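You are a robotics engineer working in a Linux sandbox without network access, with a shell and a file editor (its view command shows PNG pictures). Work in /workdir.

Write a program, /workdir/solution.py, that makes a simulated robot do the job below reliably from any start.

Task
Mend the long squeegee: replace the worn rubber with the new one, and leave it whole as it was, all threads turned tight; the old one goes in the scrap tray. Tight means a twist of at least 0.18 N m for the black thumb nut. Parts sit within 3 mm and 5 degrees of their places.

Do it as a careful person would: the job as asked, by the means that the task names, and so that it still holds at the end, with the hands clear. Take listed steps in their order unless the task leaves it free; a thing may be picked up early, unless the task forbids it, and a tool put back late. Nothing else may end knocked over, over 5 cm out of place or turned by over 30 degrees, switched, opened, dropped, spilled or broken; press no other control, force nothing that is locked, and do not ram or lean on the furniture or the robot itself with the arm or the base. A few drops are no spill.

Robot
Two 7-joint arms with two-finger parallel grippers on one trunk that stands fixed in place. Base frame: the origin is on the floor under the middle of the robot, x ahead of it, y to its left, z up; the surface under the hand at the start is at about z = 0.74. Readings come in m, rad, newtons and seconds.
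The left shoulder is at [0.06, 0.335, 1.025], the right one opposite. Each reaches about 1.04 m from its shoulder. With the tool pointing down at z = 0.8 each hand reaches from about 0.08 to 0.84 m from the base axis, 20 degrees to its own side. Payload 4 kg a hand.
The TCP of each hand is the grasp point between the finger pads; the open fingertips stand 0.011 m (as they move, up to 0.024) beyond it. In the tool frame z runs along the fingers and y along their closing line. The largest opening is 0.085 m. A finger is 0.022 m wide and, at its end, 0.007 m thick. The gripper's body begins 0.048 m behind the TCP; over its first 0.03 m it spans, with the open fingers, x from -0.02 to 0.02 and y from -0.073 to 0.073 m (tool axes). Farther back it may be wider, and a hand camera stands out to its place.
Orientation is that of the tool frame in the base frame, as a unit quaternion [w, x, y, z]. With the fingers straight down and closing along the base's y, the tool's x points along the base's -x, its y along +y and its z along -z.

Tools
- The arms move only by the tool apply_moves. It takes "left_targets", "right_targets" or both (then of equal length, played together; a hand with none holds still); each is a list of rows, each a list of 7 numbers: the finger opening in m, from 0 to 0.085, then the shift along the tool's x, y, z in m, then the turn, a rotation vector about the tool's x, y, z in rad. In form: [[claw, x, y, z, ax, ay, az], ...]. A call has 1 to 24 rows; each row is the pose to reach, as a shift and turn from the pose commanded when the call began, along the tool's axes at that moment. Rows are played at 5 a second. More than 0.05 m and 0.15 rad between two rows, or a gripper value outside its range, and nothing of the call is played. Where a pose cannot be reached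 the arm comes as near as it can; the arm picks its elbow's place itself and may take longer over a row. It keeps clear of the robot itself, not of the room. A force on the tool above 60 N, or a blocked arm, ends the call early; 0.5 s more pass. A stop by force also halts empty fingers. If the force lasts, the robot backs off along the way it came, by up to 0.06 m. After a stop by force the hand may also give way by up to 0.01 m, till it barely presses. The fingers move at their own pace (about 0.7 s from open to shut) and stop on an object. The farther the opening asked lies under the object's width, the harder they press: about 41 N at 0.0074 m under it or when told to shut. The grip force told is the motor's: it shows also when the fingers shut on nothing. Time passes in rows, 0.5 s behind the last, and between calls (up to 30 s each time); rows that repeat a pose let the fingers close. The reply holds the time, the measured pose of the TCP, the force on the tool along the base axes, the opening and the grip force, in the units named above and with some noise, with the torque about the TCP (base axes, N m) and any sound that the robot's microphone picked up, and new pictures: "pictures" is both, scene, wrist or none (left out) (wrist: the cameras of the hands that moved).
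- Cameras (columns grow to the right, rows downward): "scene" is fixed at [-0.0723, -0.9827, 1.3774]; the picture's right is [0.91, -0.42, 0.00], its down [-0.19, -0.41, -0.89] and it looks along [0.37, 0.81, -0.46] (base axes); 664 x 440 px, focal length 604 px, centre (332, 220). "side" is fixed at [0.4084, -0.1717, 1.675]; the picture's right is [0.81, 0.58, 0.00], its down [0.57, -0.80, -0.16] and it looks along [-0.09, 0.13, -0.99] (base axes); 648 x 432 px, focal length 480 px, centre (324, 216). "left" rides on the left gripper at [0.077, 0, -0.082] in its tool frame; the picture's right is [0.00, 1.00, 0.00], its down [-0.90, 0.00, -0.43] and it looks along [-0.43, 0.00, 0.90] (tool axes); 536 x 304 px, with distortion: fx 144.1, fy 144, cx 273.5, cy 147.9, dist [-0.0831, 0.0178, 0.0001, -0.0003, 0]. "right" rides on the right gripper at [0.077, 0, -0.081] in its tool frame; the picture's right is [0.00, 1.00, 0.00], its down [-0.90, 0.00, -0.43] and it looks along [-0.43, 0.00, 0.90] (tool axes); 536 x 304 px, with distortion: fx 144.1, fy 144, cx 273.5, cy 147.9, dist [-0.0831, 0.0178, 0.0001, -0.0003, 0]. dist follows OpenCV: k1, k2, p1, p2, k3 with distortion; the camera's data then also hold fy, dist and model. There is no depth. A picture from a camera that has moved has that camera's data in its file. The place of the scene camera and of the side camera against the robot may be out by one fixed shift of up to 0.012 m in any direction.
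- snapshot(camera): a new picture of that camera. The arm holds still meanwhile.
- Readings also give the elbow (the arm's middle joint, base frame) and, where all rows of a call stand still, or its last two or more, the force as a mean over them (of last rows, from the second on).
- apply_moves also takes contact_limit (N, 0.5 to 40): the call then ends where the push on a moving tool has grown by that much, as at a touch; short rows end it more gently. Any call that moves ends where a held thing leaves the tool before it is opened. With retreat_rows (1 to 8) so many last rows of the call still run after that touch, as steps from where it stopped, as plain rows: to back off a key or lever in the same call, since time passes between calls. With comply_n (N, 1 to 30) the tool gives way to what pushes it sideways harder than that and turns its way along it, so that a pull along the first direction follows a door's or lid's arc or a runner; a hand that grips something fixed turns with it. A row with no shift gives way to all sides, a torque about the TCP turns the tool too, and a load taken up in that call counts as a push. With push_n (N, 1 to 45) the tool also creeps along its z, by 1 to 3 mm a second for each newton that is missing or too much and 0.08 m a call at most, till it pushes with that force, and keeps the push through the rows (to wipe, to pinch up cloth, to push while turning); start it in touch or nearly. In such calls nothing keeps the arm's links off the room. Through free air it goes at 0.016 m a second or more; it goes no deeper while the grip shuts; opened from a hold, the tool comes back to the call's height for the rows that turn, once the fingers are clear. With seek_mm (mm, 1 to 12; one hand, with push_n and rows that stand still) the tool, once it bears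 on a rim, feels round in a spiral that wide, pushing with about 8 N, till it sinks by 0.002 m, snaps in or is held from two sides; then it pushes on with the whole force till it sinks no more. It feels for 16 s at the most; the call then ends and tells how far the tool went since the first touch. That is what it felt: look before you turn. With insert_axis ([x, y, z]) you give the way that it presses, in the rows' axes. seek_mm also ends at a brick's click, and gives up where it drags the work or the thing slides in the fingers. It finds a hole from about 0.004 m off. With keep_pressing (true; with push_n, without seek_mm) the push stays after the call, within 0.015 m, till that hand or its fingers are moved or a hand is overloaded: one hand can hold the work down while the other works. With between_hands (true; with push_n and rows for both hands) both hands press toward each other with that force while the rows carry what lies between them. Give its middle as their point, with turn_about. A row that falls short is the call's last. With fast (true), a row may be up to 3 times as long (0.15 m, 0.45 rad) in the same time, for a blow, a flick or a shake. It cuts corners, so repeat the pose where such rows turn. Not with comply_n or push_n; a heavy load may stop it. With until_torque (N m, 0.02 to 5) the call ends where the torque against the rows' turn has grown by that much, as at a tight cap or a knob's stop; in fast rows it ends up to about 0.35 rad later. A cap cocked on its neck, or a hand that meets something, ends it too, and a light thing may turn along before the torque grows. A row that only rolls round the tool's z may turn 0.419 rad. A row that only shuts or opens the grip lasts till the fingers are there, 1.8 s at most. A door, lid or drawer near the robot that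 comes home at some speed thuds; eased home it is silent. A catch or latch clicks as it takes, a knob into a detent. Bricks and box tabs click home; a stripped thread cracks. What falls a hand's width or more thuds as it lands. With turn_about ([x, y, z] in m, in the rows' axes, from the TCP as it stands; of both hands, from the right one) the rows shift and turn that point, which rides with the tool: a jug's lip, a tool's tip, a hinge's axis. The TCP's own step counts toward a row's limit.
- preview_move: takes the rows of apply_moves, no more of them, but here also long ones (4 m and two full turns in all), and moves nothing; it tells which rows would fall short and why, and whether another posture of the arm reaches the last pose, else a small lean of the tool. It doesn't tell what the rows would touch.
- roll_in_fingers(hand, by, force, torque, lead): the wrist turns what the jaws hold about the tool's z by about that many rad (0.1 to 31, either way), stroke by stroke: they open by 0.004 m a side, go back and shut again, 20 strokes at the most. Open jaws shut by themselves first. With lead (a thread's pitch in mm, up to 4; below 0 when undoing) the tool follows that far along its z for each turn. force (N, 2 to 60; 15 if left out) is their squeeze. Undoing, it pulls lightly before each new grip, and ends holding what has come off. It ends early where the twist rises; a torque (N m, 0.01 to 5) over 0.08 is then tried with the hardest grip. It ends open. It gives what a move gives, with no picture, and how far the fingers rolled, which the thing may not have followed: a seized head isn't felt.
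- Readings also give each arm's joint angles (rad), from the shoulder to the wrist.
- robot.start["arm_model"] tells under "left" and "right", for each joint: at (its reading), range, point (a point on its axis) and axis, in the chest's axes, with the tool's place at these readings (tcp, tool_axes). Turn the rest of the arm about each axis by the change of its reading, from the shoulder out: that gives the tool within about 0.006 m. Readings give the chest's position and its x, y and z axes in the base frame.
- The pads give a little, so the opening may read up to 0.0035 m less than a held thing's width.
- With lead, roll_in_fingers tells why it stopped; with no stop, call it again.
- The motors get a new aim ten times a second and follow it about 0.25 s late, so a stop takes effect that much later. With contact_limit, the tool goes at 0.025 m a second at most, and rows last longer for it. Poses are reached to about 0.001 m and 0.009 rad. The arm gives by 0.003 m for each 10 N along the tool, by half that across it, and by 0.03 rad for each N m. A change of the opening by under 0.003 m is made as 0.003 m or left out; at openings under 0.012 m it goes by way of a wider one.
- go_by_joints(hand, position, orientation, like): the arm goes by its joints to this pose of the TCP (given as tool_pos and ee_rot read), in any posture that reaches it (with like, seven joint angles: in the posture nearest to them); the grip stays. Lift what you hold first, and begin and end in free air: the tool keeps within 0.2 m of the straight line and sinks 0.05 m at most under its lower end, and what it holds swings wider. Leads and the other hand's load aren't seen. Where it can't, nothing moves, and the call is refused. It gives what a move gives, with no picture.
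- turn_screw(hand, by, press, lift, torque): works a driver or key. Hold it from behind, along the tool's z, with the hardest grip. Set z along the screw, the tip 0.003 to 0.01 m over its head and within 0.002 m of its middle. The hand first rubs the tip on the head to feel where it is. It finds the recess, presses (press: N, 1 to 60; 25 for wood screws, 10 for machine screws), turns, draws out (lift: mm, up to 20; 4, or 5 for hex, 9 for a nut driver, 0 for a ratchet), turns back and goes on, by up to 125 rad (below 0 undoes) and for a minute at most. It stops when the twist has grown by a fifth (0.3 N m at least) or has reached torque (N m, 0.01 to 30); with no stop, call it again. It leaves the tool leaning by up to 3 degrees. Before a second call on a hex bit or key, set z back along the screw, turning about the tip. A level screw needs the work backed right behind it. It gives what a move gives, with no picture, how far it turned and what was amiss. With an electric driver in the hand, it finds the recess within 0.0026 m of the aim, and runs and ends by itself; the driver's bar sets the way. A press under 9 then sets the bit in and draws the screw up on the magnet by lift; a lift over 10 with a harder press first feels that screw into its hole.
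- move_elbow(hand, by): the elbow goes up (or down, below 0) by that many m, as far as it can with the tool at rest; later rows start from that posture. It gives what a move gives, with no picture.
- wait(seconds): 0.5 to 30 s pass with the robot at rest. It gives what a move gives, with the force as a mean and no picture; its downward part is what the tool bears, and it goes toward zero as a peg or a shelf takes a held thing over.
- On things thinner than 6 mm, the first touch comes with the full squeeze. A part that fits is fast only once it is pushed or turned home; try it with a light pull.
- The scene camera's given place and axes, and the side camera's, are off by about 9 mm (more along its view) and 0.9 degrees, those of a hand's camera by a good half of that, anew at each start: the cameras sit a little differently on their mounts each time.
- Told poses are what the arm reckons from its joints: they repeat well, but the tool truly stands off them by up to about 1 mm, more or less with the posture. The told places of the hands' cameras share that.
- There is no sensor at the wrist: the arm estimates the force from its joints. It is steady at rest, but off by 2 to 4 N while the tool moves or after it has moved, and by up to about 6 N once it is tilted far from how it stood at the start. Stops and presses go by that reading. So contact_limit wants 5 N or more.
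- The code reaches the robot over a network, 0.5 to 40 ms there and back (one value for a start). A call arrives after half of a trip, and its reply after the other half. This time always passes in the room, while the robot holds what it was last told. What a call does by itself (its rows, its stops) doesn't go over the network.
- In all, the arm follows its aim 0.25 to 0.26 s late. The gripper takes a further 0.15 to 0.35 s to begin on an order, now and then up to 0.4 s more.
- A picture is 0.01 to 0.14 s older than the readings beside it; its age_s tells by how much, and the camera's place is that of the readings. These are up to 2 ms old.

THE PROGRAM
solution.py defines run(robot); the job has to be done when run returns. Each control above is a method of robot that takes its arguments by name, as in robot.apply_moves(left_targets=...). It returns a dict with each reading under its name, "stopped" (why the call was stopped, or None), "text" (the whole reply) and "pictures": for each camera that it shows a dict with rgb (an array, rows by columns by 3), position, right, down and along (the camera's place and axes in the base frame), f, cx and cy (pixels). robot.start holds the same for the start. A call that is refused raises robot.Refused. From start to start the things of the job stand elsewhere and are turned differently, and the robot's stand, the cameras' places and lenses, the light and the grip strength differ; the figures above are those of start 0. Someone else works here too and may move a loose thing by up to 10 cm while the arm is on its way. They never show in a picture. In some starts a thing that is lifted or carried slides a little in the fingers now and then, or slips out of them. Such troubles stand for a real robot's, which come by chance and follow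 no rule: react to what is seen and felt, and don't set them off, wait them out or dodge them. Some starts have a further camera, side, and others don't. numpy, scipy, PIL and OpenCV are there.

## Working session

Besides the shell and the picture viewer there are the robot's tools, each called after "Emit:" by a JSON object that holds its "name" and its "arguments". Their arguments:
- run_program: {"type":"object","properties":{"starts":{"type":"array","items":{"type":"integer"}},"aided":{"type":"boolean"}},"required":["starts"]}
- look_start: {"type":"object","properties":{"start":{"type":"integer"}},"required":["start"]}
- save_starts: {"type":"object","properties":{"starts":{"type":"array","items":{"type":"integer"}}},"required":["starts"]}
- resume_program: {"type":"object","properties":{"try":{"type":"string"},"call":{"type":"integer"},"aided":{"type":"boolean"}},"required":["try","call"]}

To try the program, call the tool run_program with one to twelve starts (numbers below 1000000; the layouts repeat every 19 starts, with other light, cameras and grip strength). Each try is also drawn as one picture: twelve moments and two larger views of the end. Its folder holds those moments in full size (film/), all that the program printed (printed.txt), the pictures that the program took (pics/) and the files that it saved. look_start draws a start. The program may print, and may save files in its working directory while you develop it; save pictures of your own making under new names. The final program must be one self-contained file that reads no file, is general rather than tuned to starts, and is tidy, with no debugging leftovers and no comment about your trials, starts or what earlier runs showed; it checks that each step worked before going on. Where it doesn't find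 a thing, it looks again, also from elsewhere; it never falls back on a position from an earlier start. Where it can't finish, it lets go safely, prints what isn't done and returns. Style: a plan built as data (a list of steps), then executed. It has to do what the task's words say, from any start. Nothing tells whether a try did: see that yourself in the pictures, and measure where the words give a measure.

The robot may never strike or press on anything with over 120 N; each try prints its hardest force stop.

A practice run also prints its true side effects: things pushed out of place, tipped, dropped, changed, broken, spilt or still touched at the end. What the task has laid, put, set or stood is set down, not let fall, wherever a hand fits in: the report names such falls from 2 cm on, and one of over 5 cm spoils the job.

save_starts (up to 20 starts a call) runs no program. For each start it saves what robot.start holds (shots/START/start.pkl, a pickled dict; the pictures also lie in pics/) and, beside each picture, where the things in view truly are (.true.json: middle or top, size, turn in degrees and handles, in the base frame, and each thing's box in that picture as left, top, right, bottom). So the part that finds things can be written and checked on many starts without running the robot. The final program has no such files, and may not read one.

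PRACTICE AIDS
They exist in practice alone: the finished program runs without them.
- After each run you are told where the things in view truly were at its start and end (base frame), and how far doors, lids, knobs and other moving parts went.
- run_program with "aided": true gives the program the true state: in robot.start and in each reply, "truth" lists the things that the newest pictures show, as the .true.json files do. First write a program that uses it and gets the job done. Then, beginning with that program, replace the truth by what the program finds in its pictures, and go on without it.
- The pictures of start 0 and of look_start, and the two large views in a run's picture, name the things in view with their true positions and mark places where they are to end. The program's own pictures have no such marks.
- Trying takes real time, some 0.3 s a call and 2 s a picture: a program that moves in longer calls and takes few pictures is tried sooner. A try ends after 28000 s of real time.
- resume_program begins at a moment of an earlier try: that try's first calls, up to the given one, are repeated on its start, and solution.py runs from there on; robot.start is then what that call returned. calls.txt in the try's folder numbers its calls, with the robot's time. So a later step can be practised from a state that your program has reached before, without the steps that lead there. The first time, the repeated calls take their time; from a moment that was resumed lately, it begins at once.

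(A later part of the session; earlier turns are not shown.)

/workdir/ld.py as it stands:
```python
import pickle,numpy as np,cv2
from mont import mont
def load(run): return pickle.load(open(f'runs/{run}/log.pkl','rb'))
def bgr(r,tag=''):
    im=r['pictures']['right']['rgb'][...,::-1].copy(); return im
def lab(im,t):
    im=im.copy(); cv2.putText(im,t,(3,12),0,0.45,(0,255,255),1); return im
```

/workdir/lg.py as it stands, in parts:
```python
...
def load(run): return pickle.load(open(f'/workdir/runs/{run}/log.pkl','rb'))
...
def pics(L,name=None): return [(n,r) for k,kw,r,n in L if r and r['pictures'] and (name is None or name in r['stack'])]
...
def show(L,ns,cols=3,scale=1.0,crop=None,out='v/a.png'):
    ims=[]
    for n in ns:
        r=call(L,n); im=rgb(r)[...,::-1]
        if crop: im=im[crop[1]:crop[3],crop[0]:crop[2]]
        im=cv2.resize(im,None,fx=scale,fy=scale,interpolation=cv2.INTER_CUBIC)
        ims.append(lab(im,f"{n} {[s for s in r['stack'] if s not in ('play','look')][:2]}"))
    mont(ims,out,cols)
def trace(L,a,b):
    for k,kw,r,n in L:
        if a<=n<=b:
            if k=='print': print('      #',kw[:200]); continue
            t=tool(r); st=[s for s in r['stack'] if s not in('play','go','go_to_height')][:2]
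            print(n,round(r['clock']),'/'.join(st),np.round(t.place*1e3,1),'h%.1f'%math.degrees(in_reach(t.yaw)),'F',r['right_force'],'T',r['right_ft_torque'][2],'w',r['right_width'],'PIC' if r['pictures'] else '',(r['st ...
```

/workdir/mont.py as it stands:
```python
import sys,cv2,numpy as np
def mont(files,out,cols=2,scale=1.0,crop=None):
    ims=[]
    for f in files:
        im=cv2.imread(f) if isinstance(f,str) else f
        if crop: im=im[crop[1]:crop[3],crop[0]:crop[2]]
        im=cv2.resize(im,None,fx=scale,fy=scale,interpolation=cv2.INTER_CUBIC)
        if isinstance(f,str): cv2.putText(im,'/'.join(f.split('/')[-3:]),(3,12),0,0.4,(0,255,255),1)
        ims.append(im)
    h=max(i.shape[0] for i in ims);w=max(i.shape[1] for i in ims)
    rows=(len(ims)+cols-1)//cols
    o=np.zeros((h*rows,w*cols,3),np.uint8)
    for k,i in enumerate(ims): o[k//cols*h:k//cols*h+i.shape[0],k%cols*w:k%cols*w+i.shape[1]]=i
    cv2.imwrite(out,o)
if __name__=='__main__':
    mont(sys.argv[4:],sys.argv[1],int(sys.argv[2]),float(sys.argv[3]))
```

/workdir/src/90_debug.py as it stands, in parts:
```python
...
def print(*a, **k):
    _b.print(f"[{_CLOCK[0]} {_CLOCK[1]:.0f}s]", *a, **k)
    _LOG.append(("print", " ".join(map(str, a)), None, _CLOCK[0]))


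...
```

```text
............................................................................................................................................................................................................................................................................................................................................................................................................................................................................................................................................................................................................................................................................................................................................................................................................................................................................................................................................................................................................................................................................................................................................................................................................................................................................................................................................................................................................................................................................................................................................................................................................................................................................................................................................................................................................................................................................................................................................................................
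['done: take the hand clear']

start 25: the program ran to its end; ended at 556 s after 283 calls; force stops 0; side effects: none; picture: runs/014_start25/film.png
truly, at the start (base frame, m): new rubber middle [0.367, 0.177, 0.744], turned 80.0 degrees; clamp bar middle [0.48, -0.06, 0.775], turned -90.0 degrees; black thumb nut middle [0.48, 0.01, 0.786], turned -90.0 degrees; black thumb nut middle [0.48, -0.06, 0.786], turned -90.0 degrees; black thumb nut middle [0.48, -0.13, 0.786], turned -90.0 degrees; worn rubber middle [0.469, -0.06, 0.766], turned -90.0 degrees; scrap top [0.346, -0.17, 0.744], turned -74.0 degrees; long squeegee middle [0.513, -0.06, 0.768], turned -90.0 degrees; scrap tray middle [0.346, -0.17, 0.752], turned -74.0 degrees; yellow mesh panel middle [0.515, 0.313, 0.75], turned 0.0 degrees; green bundle middle [0.465, -0.4, 0.748], turned 0.0 degrees; squeegee leaflet middle [0.737, -0.073, 0.873], turned -108.0 degrees; red frame clip middle [0.374, 0.315, 0.748], turned -90.0 degrees; orange bundle middle [0.465, -0.475, 0.748], turned 0.0 degrees; red frame clip middle [0.374, 0.375, 0.748], turned -90.0 degrees; red frame clip middle [0.306, 0.315, 0.748], turned -90.0 degrees
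truly, at the end (base frame, m): new rubber middle [0.367, 0.177, 0.744], turned 80.0 degrees; clamp bar middle [0.538, -0.06, 0.777], turned -90.0 degrees; black thumb nut middle [0.403, 0.0, 0.747], turned -127.0 degrees; black thumb nut middle [0.4, -0.057, 0.747], turned -124.0 degrees; black thumb nut middle [0.466, -0.225, 0.747], turned -128.0 degrees; worn rubber middle [0.421, -0.061, 0.784], turned -1.0 degrees; scrap top [0.346, -0.17, 0.744], turned -74.0 degrees; long squeegee middle [0.513, -0.06, 0.768], turned -90.0 degrees; corner pin middle [0.335, 0.513, 0.76], turned -90.0 degrees; corner pin middle [0.335, 0.469, 0.76], turned -90.0 degrees; scrap tray middle [0.346, -0.17, 0.752], turned -74.0 degrees; red frame clip middle [0.374, 0.375, 0.748], turned -90.0 degrees; red frame clip middle [0.306, 0.375, 0.748], turned -90.0 degrees; red frame clip middle [0.374, 0.315, 0.748], turned -90.0 degrees; red frame clip middle [0.306, 0.315, 0.748], turned -90.0 degrees; squeegee leaflet middle [0.737, -0.073, 0.873], turned -108.0 degrees
 2
[162 319s] done: lay nut 2 aside
[217 441s] done: unscrew nut 3
[226 454s] done: lay nut 3 aside
[244 479s] done: take off the clamp bar
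[275 528s] Could not put the worn rubber in the scrap tray: no way into the scrap tray was found.
[275 528s] Not done: put the worn rubber in the scrap tray; fit the new rubber; put back the clamp bar; set nut 3 on its stud; screw nut 3 tight; set nut 2 on its stud; screw nut 2 tight; set nut 1 on its stud; screw nut 1 tight; look the work over; take the hand clear
............................................................................................................................................................................................................................................................................................................................................................................................................................................................................................................................................................................................................................................................................................................................................................................................................................................................................................................................................................................................................................................................................................................................................................................................................................................................................................................................................................................................................................................................................................................................................................................................................................................................................................................................................................................................................................................................................................................................................................................
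['Could not put the worn rubber in the scrap tray: no way into the scrap tray was found.']

start 26: the program ran to its end; ended at 1057 s after 571 calls; force stops 0; side effects: none; picture: runs/014_start26/film.png
truly, at the start (base frame, m): new rubber middle [0.307, 0.178, 0.744], turned -86.0 degrees; clamp bar middle [0.43, -0.01, 0.775], turned -90.0 degrees; black thumb nut middle [0.43, 0.06, 0.786], turned -90.0 degrees; black thumb nut middle [0.43, -0.01, 0.786], turned -90.0 degrees; black thumb nut middle [0.43, -0.08, 0.786], turned -90.0 degrees; worn rubber middle [0.419, -0.01, 0.766], turned -90.0 degrees; scrap top [0.307, -0.148, 0.744], turned -90.0 degrees; long squeegee middle [0.463, -0.01, 0.768], turned -90.0 degrees; squeegee leaflet middle [0.677, 0.007, 0.873], turned -96.0 degrees; green bundle middle [0.415, -0.35, 0.748], turned 0.0 degrees; scrap tray middle [0.307, -0.148, 0.752], turned -90.0 degrees; yellow mesh panel middle [0.465, 0.363, 0.75], turned 0.0 degrees; orange bundle middle [0.415, -0.425, 0.748], turned 0.0 degrees; red frame clip middle [0.324, 0.365, 0.748], turned -90.0 degrees; red frame clip middle [0.256, 0.365, 0.748], turned -90.0 degrees; red frame clip middle [0.324, 0.425, 0.748], turned -90.0 degrees
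truly, at the end (base frame, m): new rubber middle [0.419, -0.01, 0.766], turned -90.0 degrees; clamp bar middle [0.431, -0.01, 0.775], turned -90.0 degrees; black thumb nut middle [0.431, 0.06, 0.786], turned -157.0 degrees; black thumb nut middle [0.43, -0.01, 0.786], turned -153.0 degrees; black thumb nut middle [0.43, -0.08, 0.786], turned -155.0 degrees; worn rubber middle [0.308, -0.149, 0.748], turned -90.0 degrees; scrap top [0.307, -0.148, 0.744], turned -90.0 degrees; corner pin middle [0.285, 0.519, 0.76], turned -90.0 degrees; corner pin middle [0.285, 0.563, 0.76], turned -90.0 degrees; red frame clip middle [0.324, 0.425, 0.748], turned -90.0 degrees; red frame clip middle [0.256, 0.425, 0.748], turned -90.0 degrees; red frame clip middle [0.324, 0.365, 0.748], turned -90.0 degrees; red frame clip middle [0.256, 0.365, 0.748], turned -90.0 degrees; yellow mesh panel middle [0.465, 0.363, 0.75], turned 0.0 degrees; long frame bar middle [0.457, 0.74, 0.75], turned 0.0 degrees; scrap tray middle [0.307, -0.148, 0.752], turned -90.0 degrees
truly, parts that move: white sample box left back ear turns from 90 (shut) to 0 (open) degrees: 0 at the start, 0 to 0 on the way, 0 at the end; white sample box left side turns from 90 (shut) to 0 (open) degrees: 0 at the start, 0 to 0 on the way, 0 at the end; white sample box left front ear turns from 90 (shut) to 0 (open) degrees: -0 at the start, -0 to -0 on the way, -0 at the end
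 touch', [-0.001, -0.0012, -0.0023])]
[506 922s]    after seek 0.0004
[507 922s]    nut in hand [ 0.5  0.1 -0. ]
[507 922s] done: set nut 1 on its stud
[515 951s]    axis [ 0.2  0.4 -2.2] [ 1.200e+00  8.000e-01 -8.004e+02]
[540 1017s]    run on False h -202
[542 1019s]    h -209 twist 0.01 w 0.0367
[545 1023s]    run on False h -248
[547 1025s]    h -255 twist 0.24 w 0.0367
[551 1030s]    h -262 twist 0.46 w 0.0367
[557 1039s]    h 1 twist 0.54 w 0.0367
[558 1040s] done: screw nut 1 tight
[570 1054s] done: look the work over
[571 1057s] done: take the hand clear
.......................................................................................................................................................................................................................................................................................................................................................................................................................................................................................................................................................................................................................................................................................................................................................................................................................................................................................................................................................................................................................................................................................................................................................................................................................................................................................................................................................................................................................................................................................................................................................................................................................................................................................................................................................................................................................................................................................................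.....................................................................
['done: take the hand clear']

start 27: the program ran to its end; ended at 1108 s after 596 calls; force stops 0; side effects: none; picture: runs/014_start27/film.png
truly, at the start (base frame, m): new rubber middle [0.417, 0.129, 0.744], turned 129.0 degrees; clamp bar middle [0.53, -0.01, 0.775], turned -90.0 degrees; black thumb nut middle [0.53, 0.06, 0.786], turned -90.0 degrees; black thumb nut middle [0.53, -0.01, 0.786], turned -90.0 degrees; black thumb nut middle [0.53, -0.08, 0.786], turned -90.0 degrees; worn rubber middle [0.519, -0.01, 0.766], turned -90.0 degrees; scrap top [0.387, -0.132, 0.744], turned -98.0 degrees; scrap tray middle [0.387, -0.132, 0.752], turned -98.0 degrees; long squeegee middle [0.563, -0.01, 0.768], turned -90.0 degrees; green bundle middle [0.515, -0.35, 0.748], turned 0.0 degrees; squeegee leaflet middle [0.768, -0.007, 0.873], turned -82.0 degrees; orange bundle middle [0.515, -0.425, 0.748], turned 0.0 degrees; red frame clip middle [0.424, 0.365, 0.748], turned -90.0 degrees; red frame clip middle [0.356, 0.365, 0.748], turned -90.0 degrees; yellow mesh panel middle [0.565, 0.363, 0.75], turned 0.0 degrees; white sample box left side middle [0.515, -0.507, 0.741], turned to 0.0 degrees (shut 90.0, open 0.0)
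truly, at the end (base frame, m): new rubber middle [0.519, -0.01, 0.766], turned -90.0 degrees; clamp bar middle [0.53, -0.01, 0.775], turned 90.0 degrees; black thumb nut middle [0.531, 0.061, 0.786], turned -165.0 degrees; black thumb nut middle [0.53, -0.009, 0.786], turned -155.0 degrees; black thumb nut middle [0.53, -0.079, 0.786], turned -161.0 degrees; worn rubber middle [0.387, -0.132, 0.748], turned -97.0 degrees; scrap top [0.387, -0.132, 0.744], turned -98.0 degrees; corner pin middle [0.385, 0.519, 0.76], turned -90.0 degrees; corner pin middle [0.385, 0.563, 0.76], turned -90.0 degrees; red frame clip middle [0.356, 0.425, 0.748], turned -90.0 degrees; red frame clip middle [0.424, 0.425, 0.748], turned -90.0 degrees; red frame clip middle [0.356, 0.365, 0.748], turned -90.0 degrees; red frame clip middle [0.424, 0.365, 0.748], turned -90.0 degrees; yellow mesh panel middle [0.565, 0.363, 0.75], turned 0.0 degrees; scrap tray middle [0.387, -0.132, 0.752], turned -98.0 degrees; short frame bar middle [0.355, 0.8, 0.75], turned -90.0 degrees
truly, parts that move: white sample box left side turns from 90 (shut) to 0 (open) degrees: 0 at the start, 0 to 0 on the way, 0 at the end; white sample box left front ear turns from 90 (shut) to 0 (open) degrees: -0 at the start, -0 to -0 on the way, -0 at the end
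 h -256
[514 947s]    h -263 twist 0.50 w 0.0368
[520 956s]    h 1 twist 0.32 w 0.0368
[521 958s] done: screw nut 2 tight
[538 980s]    nut in hand [ 0.   0.2 -0. ]
[540 983s]    nut rests 0.0000
[541 984s]    nut in hand [ 0.4 -0.  -0. ]
[541 984s] done: set nut 1 on its stud
[549 1012s]    axis [-0.5  0.7 -1.8] [ 2.e-01 -2.e-01 -8.e+02]
[574 1079s]    run on False h -261
[576 1081s]    h -267 twist 0.46 w 0.0368
[582 1090s]    h -4 twist 0.40 w 0.0368
[583 1091s] done: screw nut 1 tight
[595 1106s] done: look the work over
[596 1108s] done: take the hand clear
.......................................................................................................................................................................................................................................................................................................................................................................................................................................................................................................................................................................................................................................................................................................................................................................................................................................................................................................................................................................................................................................................................................................................................................................................................................................................................................................................................................................................................................................................................................................................................................................................................................................................................................................................................................................................................................................................................................................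.....................................................................
['done: take the hand clear']

start 28: the program ran to its end; ended at 581 s after 323 calls; force stops 0; side effects: none; picture: runs/014_start28/film.png
truly, at the start (base frame, m): new rubber middle [0.37, 0.104, 0.744], turned 97.0 degrees; clamp bar middle [0.53, -0.01, 0.775], turned -90.0 degrees; black thumb nut middle [0.53, 0.06, 0.786], turned -90.0 degrees; black thumb nut middle [0.53, -0.01, 0.786], turned -90.0 degrees; black thumb nut middle [0.53, -0.08, 0.786], turned -90.0 degrees; worn rubber middle [0.519, -0.01, 0.766], turned -90.0 degrees; scrap top [0.396, -0.14, 0.744], turned -90.0 degrees; long squeegee middle [0.563, -0.01, 0.768], turned -90.0 degrees; squeegee leaflet middle [0.748, 0.02, 0.873], turned -84.0 degrees; yellow mesh panel middle [0.565, 0.363, 0.75], turned 0.0 degrees; red frame clip middle [0.424, 0.365, 0.748], turned -90.0 degrees; scrap tray middle [0.396, -0.14, 0.752], turned -90.0 degrees; red frame clip middle [0.356, 0.365, 0.748], turned -90.0 degrees; red frame clip middle [0.424, 0.425, 0.748], turned -90.0 degrees; green bundle middle [0.515, -0.35, 0.748], turned 0.0 degrees; red frame clip middle [0.356, 0.425, 0.748], turned -90.0 degrees
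truly, at the end (base frame, m): new rubber middle [0.37, 0.104, 0.744], turned 97.0 degrees; clamp bar middle [0.589, -0.01, 0.777], turned -90.0 degrees; black thumb nut middle [0.452, 0.107, 0.747], turned -127.0 degrees; black thumb nut middle [0.452, 0.036, 0.747], turned -129.0 degrees; black thumb nut middle [0.516, -0.175, 0.747], turned -129.0 degrees; worn rubber middle [0.396, -0.171, 0.759], turned 90.0 degrees; scrap top [0.396, -0.144, 0.744], turned -90.0 degrees; scrap tray middle [0.396, -0.144, 0.752], turned -90.0 degrees; corner pin middle [0.385, 0.519, 0.76], turned -90.0 degrees; corner pin middle [0.385, 0.563, 0.76], turned -90.0 degrees; red frame clip middle [0.356, 0.425, 0.748], turned -90.0 degrees; red frame clip middle [0.424, 0.425, 0.748], turned -90.0 degrees; green bundle middle [0.515, -0.35, 0.748], turned 0.0 degrees; red frame clip middle [0.356, 0.365, 0.748], turned -90.0 degrees; red frame clip middle [0.424, 0.365, 0.748], turned -90.0 degrees; long squeegee middle [0.563, -0.01, 0.768], turned -90.0 degrees
 2
[154 315s] done: lay nut 2 aside
[211 442s] done: unscrew nut 3
[219 454s] done: lay nut 3 aside
[246 484s] done: take off the clamp bar
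[318 571s] Could not put the worn rubber in the scrap tray: no way into the scrap tray was found.
[318 571s] Not done: put the worn rubber in the scrap tray; fit the new rubber; put back the clamp bar; set nut 3 on its stud; screw nut 3 tight; set nut 2 on its stud; screw nut 2 tight; set nut 1 on its stud; screw nut 1 tight; look the work over; take the hand clear
............................................................................................................................................................................................................................................................................................................................................................................................................................................................................................................................................................................................................................................................................................................................................................................................................................................................................................................................................................................................................................................................................................................................................................................................................................................................................................................................................................................................................................................................................................................................................................................................................................................................................................................................................................................................................................................................................................................................................................................
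['Could not put the worn rubber in the scrap tray: no way into the scrap tray was found.']

start 29: the program ran to its end; ended at 1038 s after 565 calls; force stops 0; side effects: none; picture: runs/014_start29/film.png
truly, at the start (base frame, m): new rubber middle [0.32, 0.147, 0.744], turned 79.0 degrees; clamp bar middle [0.43, -0.01, 0.775], turned -90.0 degrees; black thumb nut middle [0.43, 0.06, 0.786], turned -90.0 degrees; black thumb nut middle [0.43, -0.01, 0.786], turned -90.0 degrees; black thumb nut middle [0.43, -0.08, 0.786], turned -90.0 degrees; worn rubber middle [0.419, -0.01, 0.766], turned -90.0 degrees; scrap top [0.299, -0.106, 0.744], turned -101.0 degrees; long squeegee middle [0.463, -0.01, 0.768], turned -90.0 degrees; green bundle middle [0.415, -0.35, 0.748], turned 0.0 degrees; squeegee leaflet middle [0.717, 0.043, 0.873], turned -100.0 degrees; scrap tray middle [0.299, -0.106, 0.752], turned -101.0 degrees; yellow mesh panel middle [0.465, 0.363, 0.75], turned 0.0 degrees; orange bundle middle [0.415, -0.425, 0.748], turned 0.0 degrees; red frame clip middle [0.324, 0.365, 0.748], turned -90.0 degrees; red frame clip middle [0.256, 0.365, 0.748], turned -90.0 degrees; red frame clip middle [0.324, 0.425, 0.748], turned -90.0 degrees
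truly, at the end (base frame, m): new rubber middle [0.419, -0.01, 0.766], turned -91.0 degrees; clamp bar middle [0.43, -0.011, 0.775], turned -91.0 degrees; black thumb nut middle [0.431, 0.06, 0.786], turned -153.0 degrees; black thumb nut middle [0.43, -0.01, 0.786], turned -156.0 degrees; black thumb nut middle [0.43, -0.08, 0.786], turned -156.0 degrees; worn rubber middle [0.299, -0.108, 0.748], turned -101.0 degrees; scrap top [0.299, -0.107, 0.744], turned -101.0 degrees; corner pin middle [0.285, 0.519, 0.76], turned -90.0 degrees; corner pin middle [0.285, 0.563, 0.76], turned -90.0 degrees; red frame clip middle [0.324, 0.425, 0.748], turned -90.0 degrees; red frame clip middle [0.256, 0.425, 0.748], turned -90.0 degrees; red frame clip middle [0.324, 0.365, 0.748], turned -90.0 degrees; red frame clip middle [0.256, 0.365, 0.748], turned -90.0 degrees; yellow mesh panel middle [0.465, 0.363, 0.75], turned 0.0 degrees; long frame bar middle [0.457, 0.74, 0.75], turned 0.0 degrees; scrap tray middle [0.299, -0.107, 0.752], turned -101.0 degrees
truly, parts that move: white sample box left back ear turns from 90 (shut) to 0 (open) degrees: 0 at the start, 0 to 0 on the way, 0 at the end
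t sank and bears again, or is held from two sides; the commanded pose is now the measured one [('the right tool went since the first touch', [0.002, 0.0018, -0.0034])]
[507 912s]    after seek -0.0005
[508 912s]    nut in hand [-0.5  0.1 -0. ]
[508 912s] done: set nut 1 on its stud
[516 940s]    axis [-0.5 -0.1 -1.2] [  -2.5   -1.6 -799.5]
[541 1006s]    run on False h -257
[543 1008s]    h -263 twist 0.43 w 0.0367
[549 1016s]    h 0 twist 0.30 w 0.0371
[550 1018s] done: screw nut 1 tight
[564 1035s] done: look the work over
[565 1038s] done: take the hand clear
.......................................................................................................................................................................................................................................................................................................................................................................................................................................................................................................................................................................................................................................................................................................................................................................................................................................................................................................................................................................................................................................................................................................................................................................................................................................................................................................................................................................................................................................................................................................................................................................................................................................................................................................................................................................................................................................................................................................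.....................................................................
['done: take the hand clear']

start 30: the program ran to its end; ended at 1046 s after 563 calls; force stops 0; side effects: none; picture: runs/014_start30/film.png
truly, at the start (base frame, m): new rubber middle [0.399, 0.131, 0.744], turned -129.0 degrees; clamp bar middle [0.53, -0.06, 0.775], turned -90.0 degrees; black thumb nut middle [0.53, 0.01, 0.786], turned -90.0 degrees; black thumb nut middle [0.53, -0.06, 0.786], turned -90.0 degrees; black thumb nut middle [0.53, -0.13, 0.786], turned -90.0 degrees; worn rubber middle [0.519, -0.06, 0.766], turned -90.0 degrees; scrap top [0.385, -0.151, 0.744], turned -81.0 degrees; green bundle middle [0.515, -0.4, 0.748], turned 0.0 degrees; scrap tray middle [0.385, -0.151, 0.752], turned -81.0 degrees; orange bundle middle [0.515, -0.475, 0.748], turned 0.0 degrees; long squeegee middle [0.563, -0.06, 0.768], turned -90.0 degrees; red frame clip middle [0.424, 0.315, 0.748], turned -90.0 degrees; red frame clip middle [0.356, 0.315, 0.748], turned -90.0 degrees; yellow mesh panel middle [0.565, 0.313, 0.75], turned 0.0 degrees; red frame clip middle [0.424, 0.375, 0.748], turned -90.0 degrees; red frame clip middle [0.356, 0.375, 0.748], turned -90.0 degrees
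truly, at the end (base frame, m): new rubber middle [0.519, -0.059, 0.766], turned -90.0 degrees; clamp bar middle [0.53, -0.059, 0.775], turned -90.0 degrees; black thumb nut middle [0.531, 0.011, 0.786], turned -143.0 degrees; black thumb nut middle [0.53, -0.059, 0.786], turned -146.0 degrees; black thumb nut middle [0.53, -0.129, 0.786], turned -143.0 degrees; worn rubber middle [0.385, -0.151, 0.748], turned -81.0 degrees; scrap top [0.385, -0.151, 0.744], turned -81.0 degrees; corner pin middle [0.385, 0.513, 0.76], turned -90.0 degrees; corner pin middle [0.385, 0.469, 0.76], turned -90.0 degrees; red frame clip middle [0.356, 0.375, 0.748], turned -90.0 degrees; red frame clip middle [0.424, 0.375, 0.748], turned -90.0 degrees; red frame clip middle [0.356, 0.315, 0.748], turned -90.0 degrees; red frame clip middle [0.424, 0.315, 0.748], turned -90.0 degrees; short frame bar middle [0.355, 0.75, 0.75], turned -90.0 degrees; short frame bar middle [0.407, 0.75, 0.75], turned -90.0 degrees; scrap tray middle [0.385, -0.151, 0.752], turned -81.0 degrees
truly, parts that move: white sample box left side turns from 90 (shut) to 0 (open) degrees: 0 at the start, 0 to 0 on the way, 0 at the end; white sample box left front ear turns from 90 (shut) to 0 (open) degrees: -0 at the start, -0 to -0 on the way, -0 at the end
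68
[460 860s] done: screw nut 2 tight
[488 895s]    nut in hand [-0.2 -0.1  0. ]
[495 903s]    nut rests -0.0003
[496 904s]    nut in hand [-0.2 -0.1  0. ]
[496 904s] done: set nut 1 on its stud
[504 932s]    axis [ 0.6  0.2 -1.4] [ 0.000e+00 -1.000e-01 -7.997e+02]
[529 996s]    run on False h -51
[531 998s]    h -58 twist 0.01 w 0.0368
[534 1004s]    run on False h -243
[536 1005s]    h -250 twist 0.37 w 0.0368
[540 1010s]    h -256 twist 0.51 w 0.0368
[541 1011s] done: screw nut 1 tight
[562 1044s] done: look the work over
[563 1046s] done: take the hand clear
.......................................................................................................................................................................................................................................................................................................................................................................................................................................................................................................................................................................................................................................................................................................................................................................................................................................................................................................................................................................................................................................................................................................................................................................................................................................................................................................................................................................................................................................................................................................................................................................................................................................................................................................................................................................................................................................................................................................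.....................................................................
['done: take the hand clear']

start 31: the program ran to its end; ended at 1043 s after 553 calls; force stops 0; side effects: none; picture: runs/014_start31/film.png
truly, at the start (base frame, m): new rubber middle [0.418, 0.194, 0.744], turned 47.0 degrees; clamp bar middle [0.48, -0.01, 0.775], turned -90.0 degrees; black thumb nut middle [0.48, 0.06, 0.786], turned -90.0 degrees; black thumb nut middle [0.48, -0.01, 0.786], turned -90.0 degrees; black thumb nut middle [0.48, -0.08, 0.786], turned -90.0 degrees; worn rubber middle [0.469, -0.01, 0.766], turned -90.0 degrees; scrap top [0.337, -0.131, 0.744], turned -76.0 degrees; green bundle middle [0.465, -0.35, 0.748], turned 0.0 degrees; yellow mesh panel middle [0.515, 0.363, 0.75], turned 0.0 degrees; red frame clip middle [0.374, 0.365, 0.748], turned -90.0 degrees; long squeegee middle [0.513, -0.01, 0.768], turned -90.0 degrees; scrap tray middle [0.337, -0.131, 0.752], turned -76.0 degrees; squeegee leaflet middle [0.742, -0.023, 0.873], turned -95.0 degrees; red frame clip middle [0.374, 0.425, 0.748], turned -90.0 degrees; orange bundle middle [0.465, -0.425, 0.748], turned 0.0 degrees; red frame clip middle [0.306, 0.365, 0.748], turned -90.0 degrees
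truly, at the end (base frame, m): new rubber middle [0.47, -0.011, 0.766], turned -90.0 degrees; clamp bar middle [0.481, -0.011, 0.775], turned -90.0 degrees; black thumb nut middle [0.481, 0.06, 0.786], turned -146.0 degrees; black thumb nut middle [0.48, -0.01, 0.786], turned -151.0 degrees; black thumb nut middle [0.48, -0.08, 0.786], turned -167.0 degrees; worn rubber middle [0.339, -0.131, 0.748], turned -76.0 degrees; scrap top [0.338, -0.131, 0.744], turned -76.0 degrees; corner pin middle [0.335, 0.519, 0.76], turned -90.0 degrees; corner pin middle [0.335, 0.563, 0.76], turned -90.0 degrees; red frame clip middle [0.374, 0.425, 0.748], turned -90.0 degrees; red frame clip middle [0.306, 0.425, 0.748], turned -90.0 degrees; red frame clip middle [0.374, 0.365, 0.748], turned -90.0 degrees; red frame clip middle [0.306, 0.365, 0.748], turned -90.0 degrees; yellow mesh panel middle [0.515, 0.363, 0.75], turned 0.0 degrees; scrap tray middle [0.338, -0.131, 0.752], turned -76.0 degrees; long frame bar middle [0.507, 0.74, 0.75], turned 0.0 degrees
ne [('the right tool went since the first touch', [-0.0008, 0.0013, -0.0033])]
[492 909s]    after seek -0.0002
[493 909s]    nut in hand [ 0.2 -0.2  0. ]
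[493 909s] done: set nut 1 on its stud
[501 938s]    axis [-0.   0.  -1.5] [ 3.000e-01 -1.000e+00 -7.998e+02]
[526 1007s]    run on False h -254
[528 1009s]    h -261 twist 0.09 w 0.0367
[531 1012s]    run on True h -268
[533 1014s]    h -274 twist 0.50 w 0.0367
[539 1024s]    h 33 twist 0.48 w 0.0372
[540 1026s] done: screw nut 1 tight
[552 1041s] done: look the work over
[553 1044s] done: take the hand clear
............................................................................................................................................................................................................................................................................................................................................................................................................................................................................................................................................................................................................................................................................................................................................................................................................................................................................................................................................................................................................................................................................................................................................................................................................................................................................................................................................................................................................................................................................................................................................................................................................................................................................................................................................................................................................................................................................................................................................................................
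['done: take the hand clear']
```

```bash
cd /workdir; python3 -c "
from lg import *
L=load('014_start25')
trace(L,244,283)
print([ (n,r['stack'][2:5]) for n,r in pics(L) if n>244])
show(L,[n for n,r in pics(L) if n>244][:12],3,1.0)
" | cut -c1-190
```

```text
244 479 release/set_down [538.6 -60.8 815.7] h-90.3 F [0.3, -2.4, -1.8] T 0.04 w 0.0337  
      # done: take off the clamp bar
245 480 set_fingers/lift_off [538.6 -60.8 815.7] h-90.3 F [0.3, -2.4, -1.7] T 0.06 w 0.0597  
246 481 rise/travel [539.6 -61.4 830. ] h-90.3 F [1.3, -3.5, -2.6] T -0.01 w 0.0597  
247 482 move/travel [469.4 -60.8 830. ] h-90.3 F [0.1, -3.9, -0.3] T 0.06 w 0.0597  
248 482 move/travel [469.5 -61.  824.7] h-89.8 F [2.3, -3.8, 0.4] T 0.1 w 0.0597  
249 483 look/look [469.5 -61.1 824.6] h-89.8 F [2.3, -3.7, 0.5] T 0.11 w 0.0597 PIC 
250 484 settle_at/grasp [469.3 -61.3 803.5] h-90.3 F [0.2, -4.0, -0.4] T 0.01 w 0.0597  
251 485 settle_at/grasp [469.4 -61.1 803.6] h-90.3 F [0.1, -4.2, -0.3] T 0.0 w 0.0597  
252 487 feel_down/grasp [469.9 -60.8 784.4] h-90.3 F [1.4, -4.2, -0.4] T 0.02 w 0.0597  
253 488 settle_at/grasp [470.  -60.8 784.4] h-90.3 F [1.4, -4.2, -0.4] T 0.03 w 0.0597  
254 489 set_fingers/grasp [470.2 -60.8 784.7] h-90.0 F [0.9, -2.7, 0.9] T 0.08 w 0.0439  
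255 492 rise/lift_off [470.2 -60.3 814.7] h-90.0 F [1.4, -3.6, -2.2] T 0.12 w 0.0439  
256 493 move/lay_in_tray [ 346.2 -172.3  814.4] h-74.4 F [2.0, -3.4, -1.9] T 0.05 w 0.0439  
257 494 look/look [ 346.1 -171.7  814.5] h-74.5 F [2.3, -4.3, -1.5] T 0.04 w 0.0439 PIC 
258 497 move/travel [420.4 -59.9 970.3] h0.1 F [2.2, -4.6, -2.6] T 0.17 w 0.0439  
259 498 look/look [420.5 -60.4 970.1] h-0.0 F [1.8, -4.9, -2.2] T 0.17 w 0.0439 PIC 
260 501 move/lay_in_tray [ 345.1 -170.   814.3] h-74.3 F [-0.1, -4.0, -2.4] T 0.04 w 0.0439  
261 502 look/look [ 345.2 -169.8  814.6] h-74.3 F [0.2, -4.1, -2.0] T 0.05 w 0.0439 PIC 
262 504 move/travel [419.9 -60.2 970.7] h0.2 F [0.1, -4.5, -2.0] T -0.01 w 0.0439  
263 505 look/look [419.8 -60.1 970.4] h-0.0 F [-0.2, -4.0, -2.2] T 0.02 w 0.0439 PIC 
264 508 move/lay_in_tray [ 345.2 -169.6  814.4] h-74.1 F [0.8, -4.0, -1.2] T 0.16 w 0.0439  
265 509 look/look [ 345.2 -169.2  814.5] h-74.0 F [0.7, -3.8, -1.7] T 0.16 w 0.0439 PIC 
266 512 move/travel [420.7 -60.1 970.6] h0.0 F [-0.6, -4.1, -3.5] T -0.01 w 0.0439  
267 513 look/look [420.5 -60.7 970.2] h-0.1 F [-1.2, -4.9, -2.9] T 0.0 w 0.0439 PIC 
268 516 move/lay_in_tray [ 344.6 -170.   814.8] h-74.2 F [0.9, -2.8, -2.8] T 0.06 w 0.0439  
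269 516 look/look [ 344.7 -169.7  814.8] h-74.0 F [0.9, -2.8, -2.8] T 0.07 w 0.0439 PIC 
270 520 move/travel [420.6 -61.5 969.7] h-0.2 F [-0.7, -4.5, -2.7] T 0.07 w 0.0439  
271 520 look/look [420.7 -61.3 970.4] h-0.3 F [0.4, -5.1, -2.6] T 0.05 w 0.0439 PIC 
272 523 move/lay_in_tray [ 345.2 -169.8  815. ] h-74.1 F [-0.3, -2.1, -1.3] T 0.05 w 0.0439  
273 524 look/look [ 345.2 -169.8  814.8] h-74.2 F [0.5, -2.4, -2.3] T 0.04 w 0.0439 PIC 
274 527 move/travel [421.  -60.8 970.2] h-0.5 F [0.7, -3.8, -1.6] T 0.09 w 0.0439  
275 528 look/look [420.5 -60.8 970.3] h-0.3 F [1.3, -3.3, -2.1] T 0.09 w 0.0439 PIC 
      # Could not put the worn rubber in the scrap tray: no way into the scrap tray was found.
      # Not done: put the worn rubber in the scrap tray; fit the new rubber; put back the clamp bar; set nut 3 on its stud; screw nut 3 tight; set nut 2 on its stud; screw nut 2 tight; set n
276 533 feel_down/feel_down [420.7 -61.  936.9] h-0.3 F [2.2, -4.8, -1.5] T -0.04 w 0.0439  
277 538 feel_down/feel_down [420.6 -60.5 904.3] h-0.3 F [2.5, -5.5, -1.7] T 0.25 w 0.0439  
278 543 feel_down/feel_down [420.8 -61.  871.8] h-0.3 F [1.0, -5.2, -2.6] T 0.17 w 0.0439  
279 548 feel_down/feel_down [420.9 -61.1 838.8] h-0.3 F [2.2, -3.8, -1.9] T 0.2 w 0.0439  
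280 553 feel_down/feel_down [421.4 -60.5 810.5] h-0.3 F [-0.1, -4.9, -1.3] T 0.07 w 0.0439  stopped in row 22 (right hand): the force on the tool change
281 554 set_fingers/feel_down [421.4 -60.5 810.5] h-0.3 F [-0.1, -4.9, -1.4] T 0.07 w 0.0439  
282 555 set_fingers/let_go [421.4 -60.5 810.5] h-0.3 F [0.0, -4.9, -1.3] T 0.06 w 0.0548  
283 556 let_go [421.  -61.3 950.4] h-0.3 F [1.8, -5.1, -1.4] T 0.04 w 0.0548  
[(249, ['look', 'look_from', 'measure_squeegee']), (257, ['look', 'measure_held', 'lay_in_tray']), (259, ['look', 'look_from', 'search']), (261, ['look', 'measure_held', 'lay_in_tray']), (26
```

View /workdir/v/a.png

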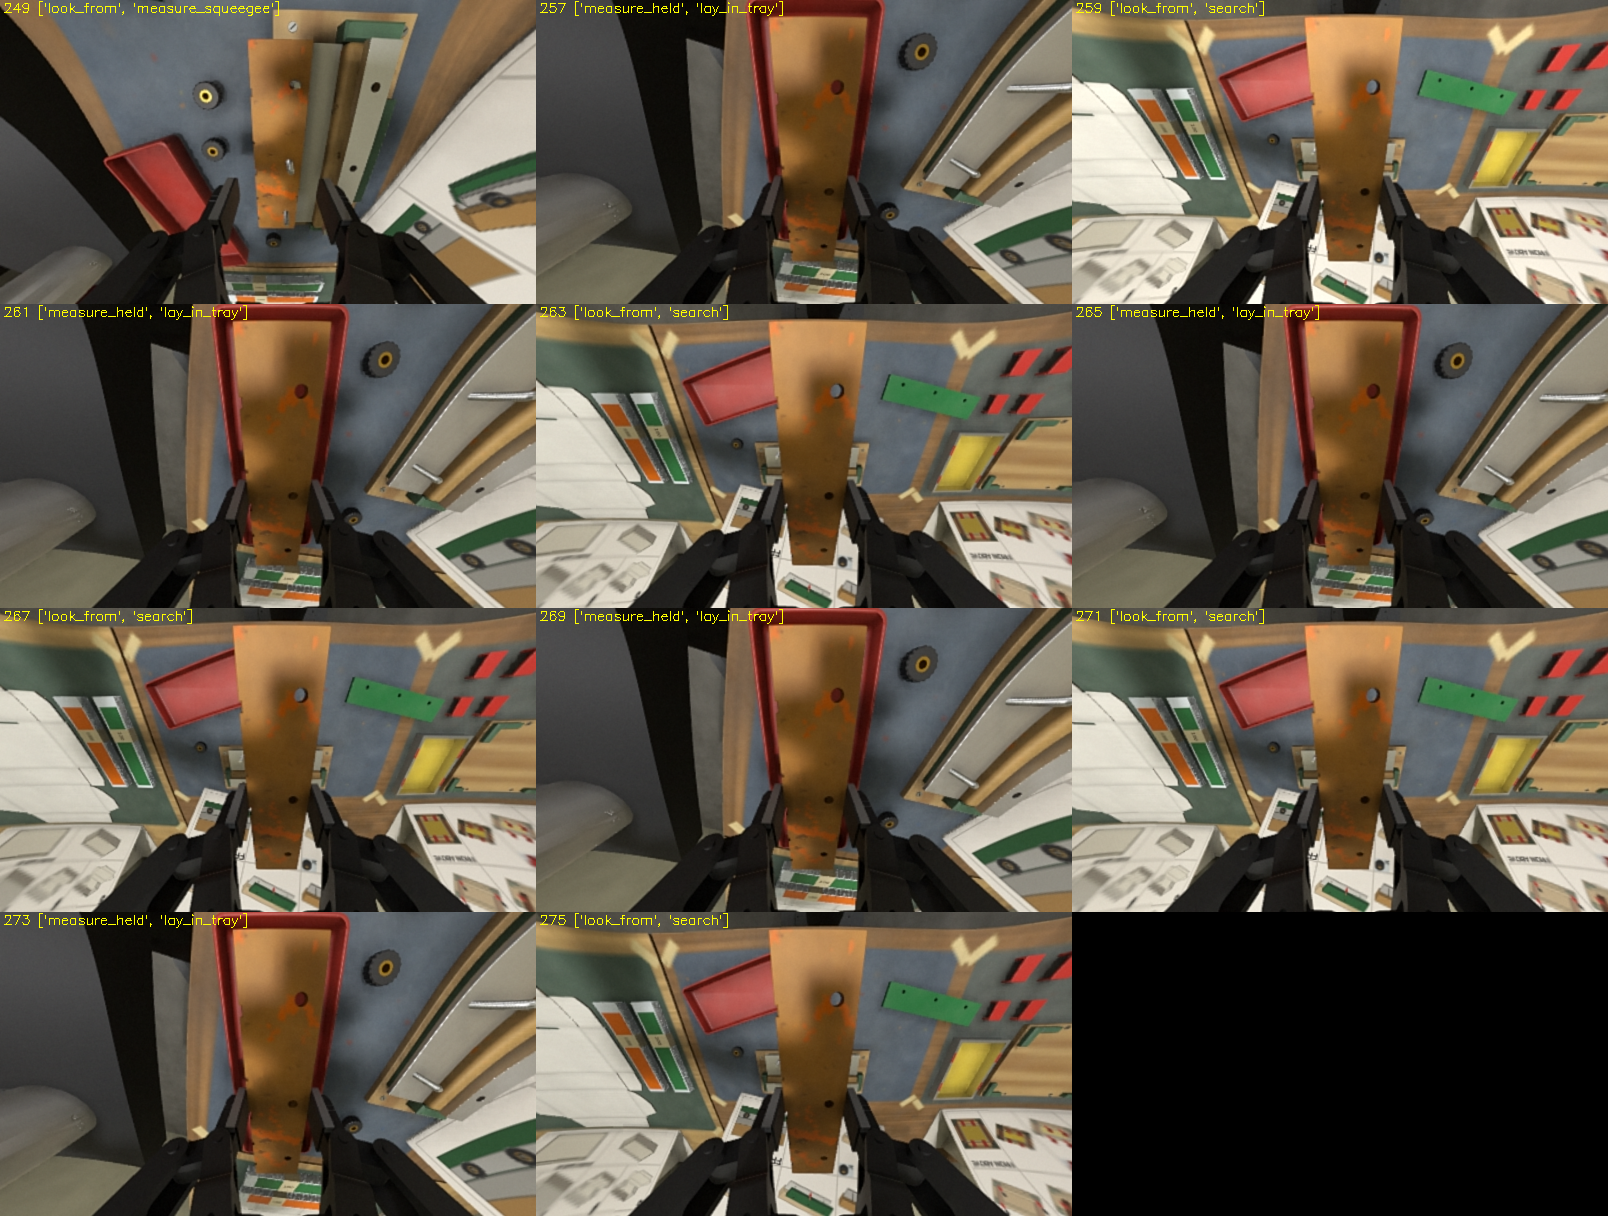

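```bash
cd /workdir && python3 -c "
from lg import *
L=load('014_start28')
trace(L,250,323)
show(L,[n for n,r in pics(L,'find_tray')][:1]+[n for n,r in pics(L) if n>246][:8],3,1.0)
" | cut -c1-150 | grep -v "settle_at\|set_fingers/feel"
```

```text
250 488 move/travel [518.  -11.  825.8] h-89.6 F [0.6, -1.1, 2.3] T 0.14 w 0.0596  
251 489 look/look [517.7 -11.3 825.3] h-89.6 F [0.1, -1.0, 2.4] T 0.11 w 0.0596 PIC 
258 496 feel_down/grasp [518.  -11.6 783.7] h-89.7 F [-0.3, -0.5, 1.6] T 0.25 w 0.0596  
265 503 set_fingers/grasp [518.7 -11.2 784.1] h-90.2 F [0.0, 0.0, 1.6] T 0.16 w 0.044  
266 506 rise/lift_off [518.2 -11.2 814.5] h-90.2 F [0.3, 0.2, -0.2] T -0.01 w 0.044  
267 508 move/lay_in_tray [ 394.9 -141.8  814.3] h-90.8 F [0.6, -0.3, -0.4] T 0.29 w 0.044  
268 508 look/look [ 395.1 -141.3  813.8] h-90.8 F [0.4, 0.0, -0.9] T 0.29 w 0.044 PIC 
269 511 move/travel [469.4 -11.5 970.7] h0.5 F [0.6, -0.8, 0.7] T 0.18 w 0.044  
270 512 look/look [469.5 -11.6 970. ] h0.3 F [0.5, -0.9, 0.9] T 0.16 w 0.044 PIC 
271 517 move/lay_in_tray [ 426.  -101.4  879.6] h-156.5 F [0.1, -1.0, 0.2] T 0.22 w 0.044  
272 521 move/lay_in_tray [ 394.4 -167.1  814.1] h-270.6 F [0.4, -1.9, -0.7] T 0.21 w 0.044  
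273 522 look/look [ 394.7 -167.   814.3] h-270.6 F [0.6, -1.8, -0.8] T 0.2 w 0.044 PIC 
274 523 move/lay_in_tray [ 395.2 -161.5  814.3] h-271.0 F [1.0, -2.1, -0.9] T 0.17 w 0.044  
275 526 feel_down/feel_down [ 395.7 -160.9  777.4] h-271.0 F [0.3, -0.9, 2.5] T 0.17 w 0.044  stopped in row 11 (right hand): the force on the tool ch
277 528 feel_down/feel_down [ 395.1 -160.6  777. ] h-270.6 F [1.2, -0.6, 0.8] T 0.1 w 0.044  stopped in row 4 (right hand): the force on the tool chan
279 530 feel_down/feel_down [ 395.4 -160.9  777. ] h-270.6 F [1.1, -1.2, 1.5] T 0.16 w 0.044  stopped in row 4 (right hand): the force on the tool cha
281 532 feel_down/feel_down [ 395.5 -160.8  777. ] h-270.6 F [1.0, -1.0, 1.3] T 0.04 w 0.044  stopped in row 4 (right hand): the force on the tool cha
283 533 rise/set_down [ 395.6 -160.4  814. ] h-270.6 F [0.5, -0.9, -0.5] T 0.19 w 0.044  
284 534 move/lay_in_tray [ 395.2 -161.4  813.3] h-270.6 F [0.4, -1.0, -0.5] T 0.18 w 0.044  
285 535 look/look [ 395.3 -161.3  813.5] h-270.6 F [0.4, -1.0, -0.5] T 0.19 w 0.044 PIC 
286 537 move/lay_in_tray [ 395.1 -172.1  813. ] h-271.1 F [-0.3, -1.4, -0.9] T 0.14 w 0.044  
287 540 feel_down/feel_down [ 395.5 -171.2  777.2] h-270.8 F [0.2, -0.4, 6.2] T 0.45 w 0.044  
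288 541 feel_down/feel_down [ 395.3 -171.3  777.2] h-270.8 F [1.2, 0.1, 1.4] T 0.27 w 0.044  stopped in row 3 (right hand): the force on the tool chan
290 543 feel_down/feel_down [ 395.4 -172.3  777.4] h-270.8 F [0.4, -0.2, 0.4] T 0.14 w 0.044  stopped in row 4 (right hand): the force on the tool cha
292 544 feel_down/feel_down [ 395.3 -171.9  777.4] h-270.8 F [-1.2, -0.9, 0.8] T 0.12 w 0.044  stopped in row 3 (right hand): the force on the tool ch
294 546 rise/set_down [ 394.7 -171.9  815.4] h-270.8 F [0.0, -0.2, 0.0] T 0.09 w 0.044  
295 547 move/lay_in_tray [ 395.1 -172.2  815. ] h-270.8 F [0.0, -0.4, -0.3] T 0.1 w 0.044  
296 547 look/look [ 395.1 -172.2  815. ] h-270.8 F [0.1, -0.4, -0.3] T 0.1 w 0.044 PIC 
297 548 move/lay_in_tray [ 396.1 -174.9  815.3] h-270.1 F [0.3, -0.3, 0.2] T 0.09 w 0.044  
298 552 feel_down/feel_down [ 395.8 -175.3  776.8] h-270.2 F [0.0, -0.3, 1.9] T 0.17 w 0.044  stopped in row 11 (right hand): the force on the tool ch
300 554 feel_down/feel_down [ 396.  -175.2  776.7] h-270.1 F [0.2, -0.5, 0.8] T 0.26 w 0.044  stopped in row 4 (right hand): the force on the tool cha
302 556 feel_down/feel_down [ 395.9 -175.4  776.7] h-270.1 F [-0.8, 0.0, 0.1] T 0.11 w 0.044  stopped in row 4 (right hand): the force on the tool cha
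304 558 feel_down/feel_down [ 396.  -175.8  776.6] h-270.1 F [0.1, -0.5, 0.3] T 0.12 w 0.044  stopped in row 4 (right hand): the force on the tool cha
306 559 rise/set_down [ 395.3 -176.1  813.6] h-269.9 F [0.3, -1.4, -0.5] T -0.1 w 0.044  
307 560 move/lay_in_tray [ 395.1 -176.2  813.3] h-270.6 F [-0.1, -1.4, -0.2] T -0.09 w 0.044  
308 560 look/look [ 395.2 -176.2  813.4] h-270.6 F [-0.1, -1.5, -0.2] T -0.08 w 0.044 PIC 
309 561 move/lay_in_tray [ 396.2 -176.2  813.4] h-270.1 F [0.4, -2.0, -0.2] T -0.01 w 0.044  
310 564 feel_down/feel_down [ 395.9 -176.3  776.6] h-270.1 F [1.1, -1.5, 3.6] T 0.25 w 0.044  stopped in row 11 (right hand): the force on the tool ch
312 566 feel_down/feel_down [ 396.  -176.6  776.3] h-270.1 F [0.4, -2.9, 4.4] T 0.23 w 0.044  stopped in row 4 (right hand): the force on the tool cha
314 568 feel_down/feel_down [ 395.9 -176.4  776.3] h-270.0 F [0.1, -1.0, 1.5] T 0.09 w 0.044  stopped in row 3 (right hand): the force on the tool cha
316 570 feel_down/feel_down [ 396.  -176.5  776.1] h-270.0 F [1.0, -3.3, 1.5] T 0.18 w 0.044  stopped in row 3 (right hand): the force on the tool cha
318 571 rise/set_down [ 395.9 -176.9  814.3] h-270.1 F [0.6, -1.5, 0.4] T 0.1 w 0.044  
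      # Could not put the worn rubber in the scrap tray: no way into the scrap tray was found.
      # Not done: put the worn rubber in the scrap tray; fit the new rubber; put back the clamp bar; set nut 3 on its stud; screw nut 3 tight; set nut
319 576 feel_down/feel_down [ 395.7 -177.   780.9] h-270.1 F [-0.4, -1.9, 0.5] T 0.23 w 0.044  
320 578 feel_down/feel_down [ 396.2 -176.7  776. ] h-270.1 F [-1.0, -0.9, 0.7] T 0.11 w 0.044  stopped in row 7 (right hand): the force on the tool ch
322 580 set_fingers/let_go [ 395.5 -176.4  776.1] h-270.0 F [-0.5, -0.4, 1.7] T 0.15 w 0.0556  
323 581 let_go [ 394.5 -176.7  950.1] h-270.0 F [-1.4, -2.3, 2.0] T -0.09 w 0.0556  
```

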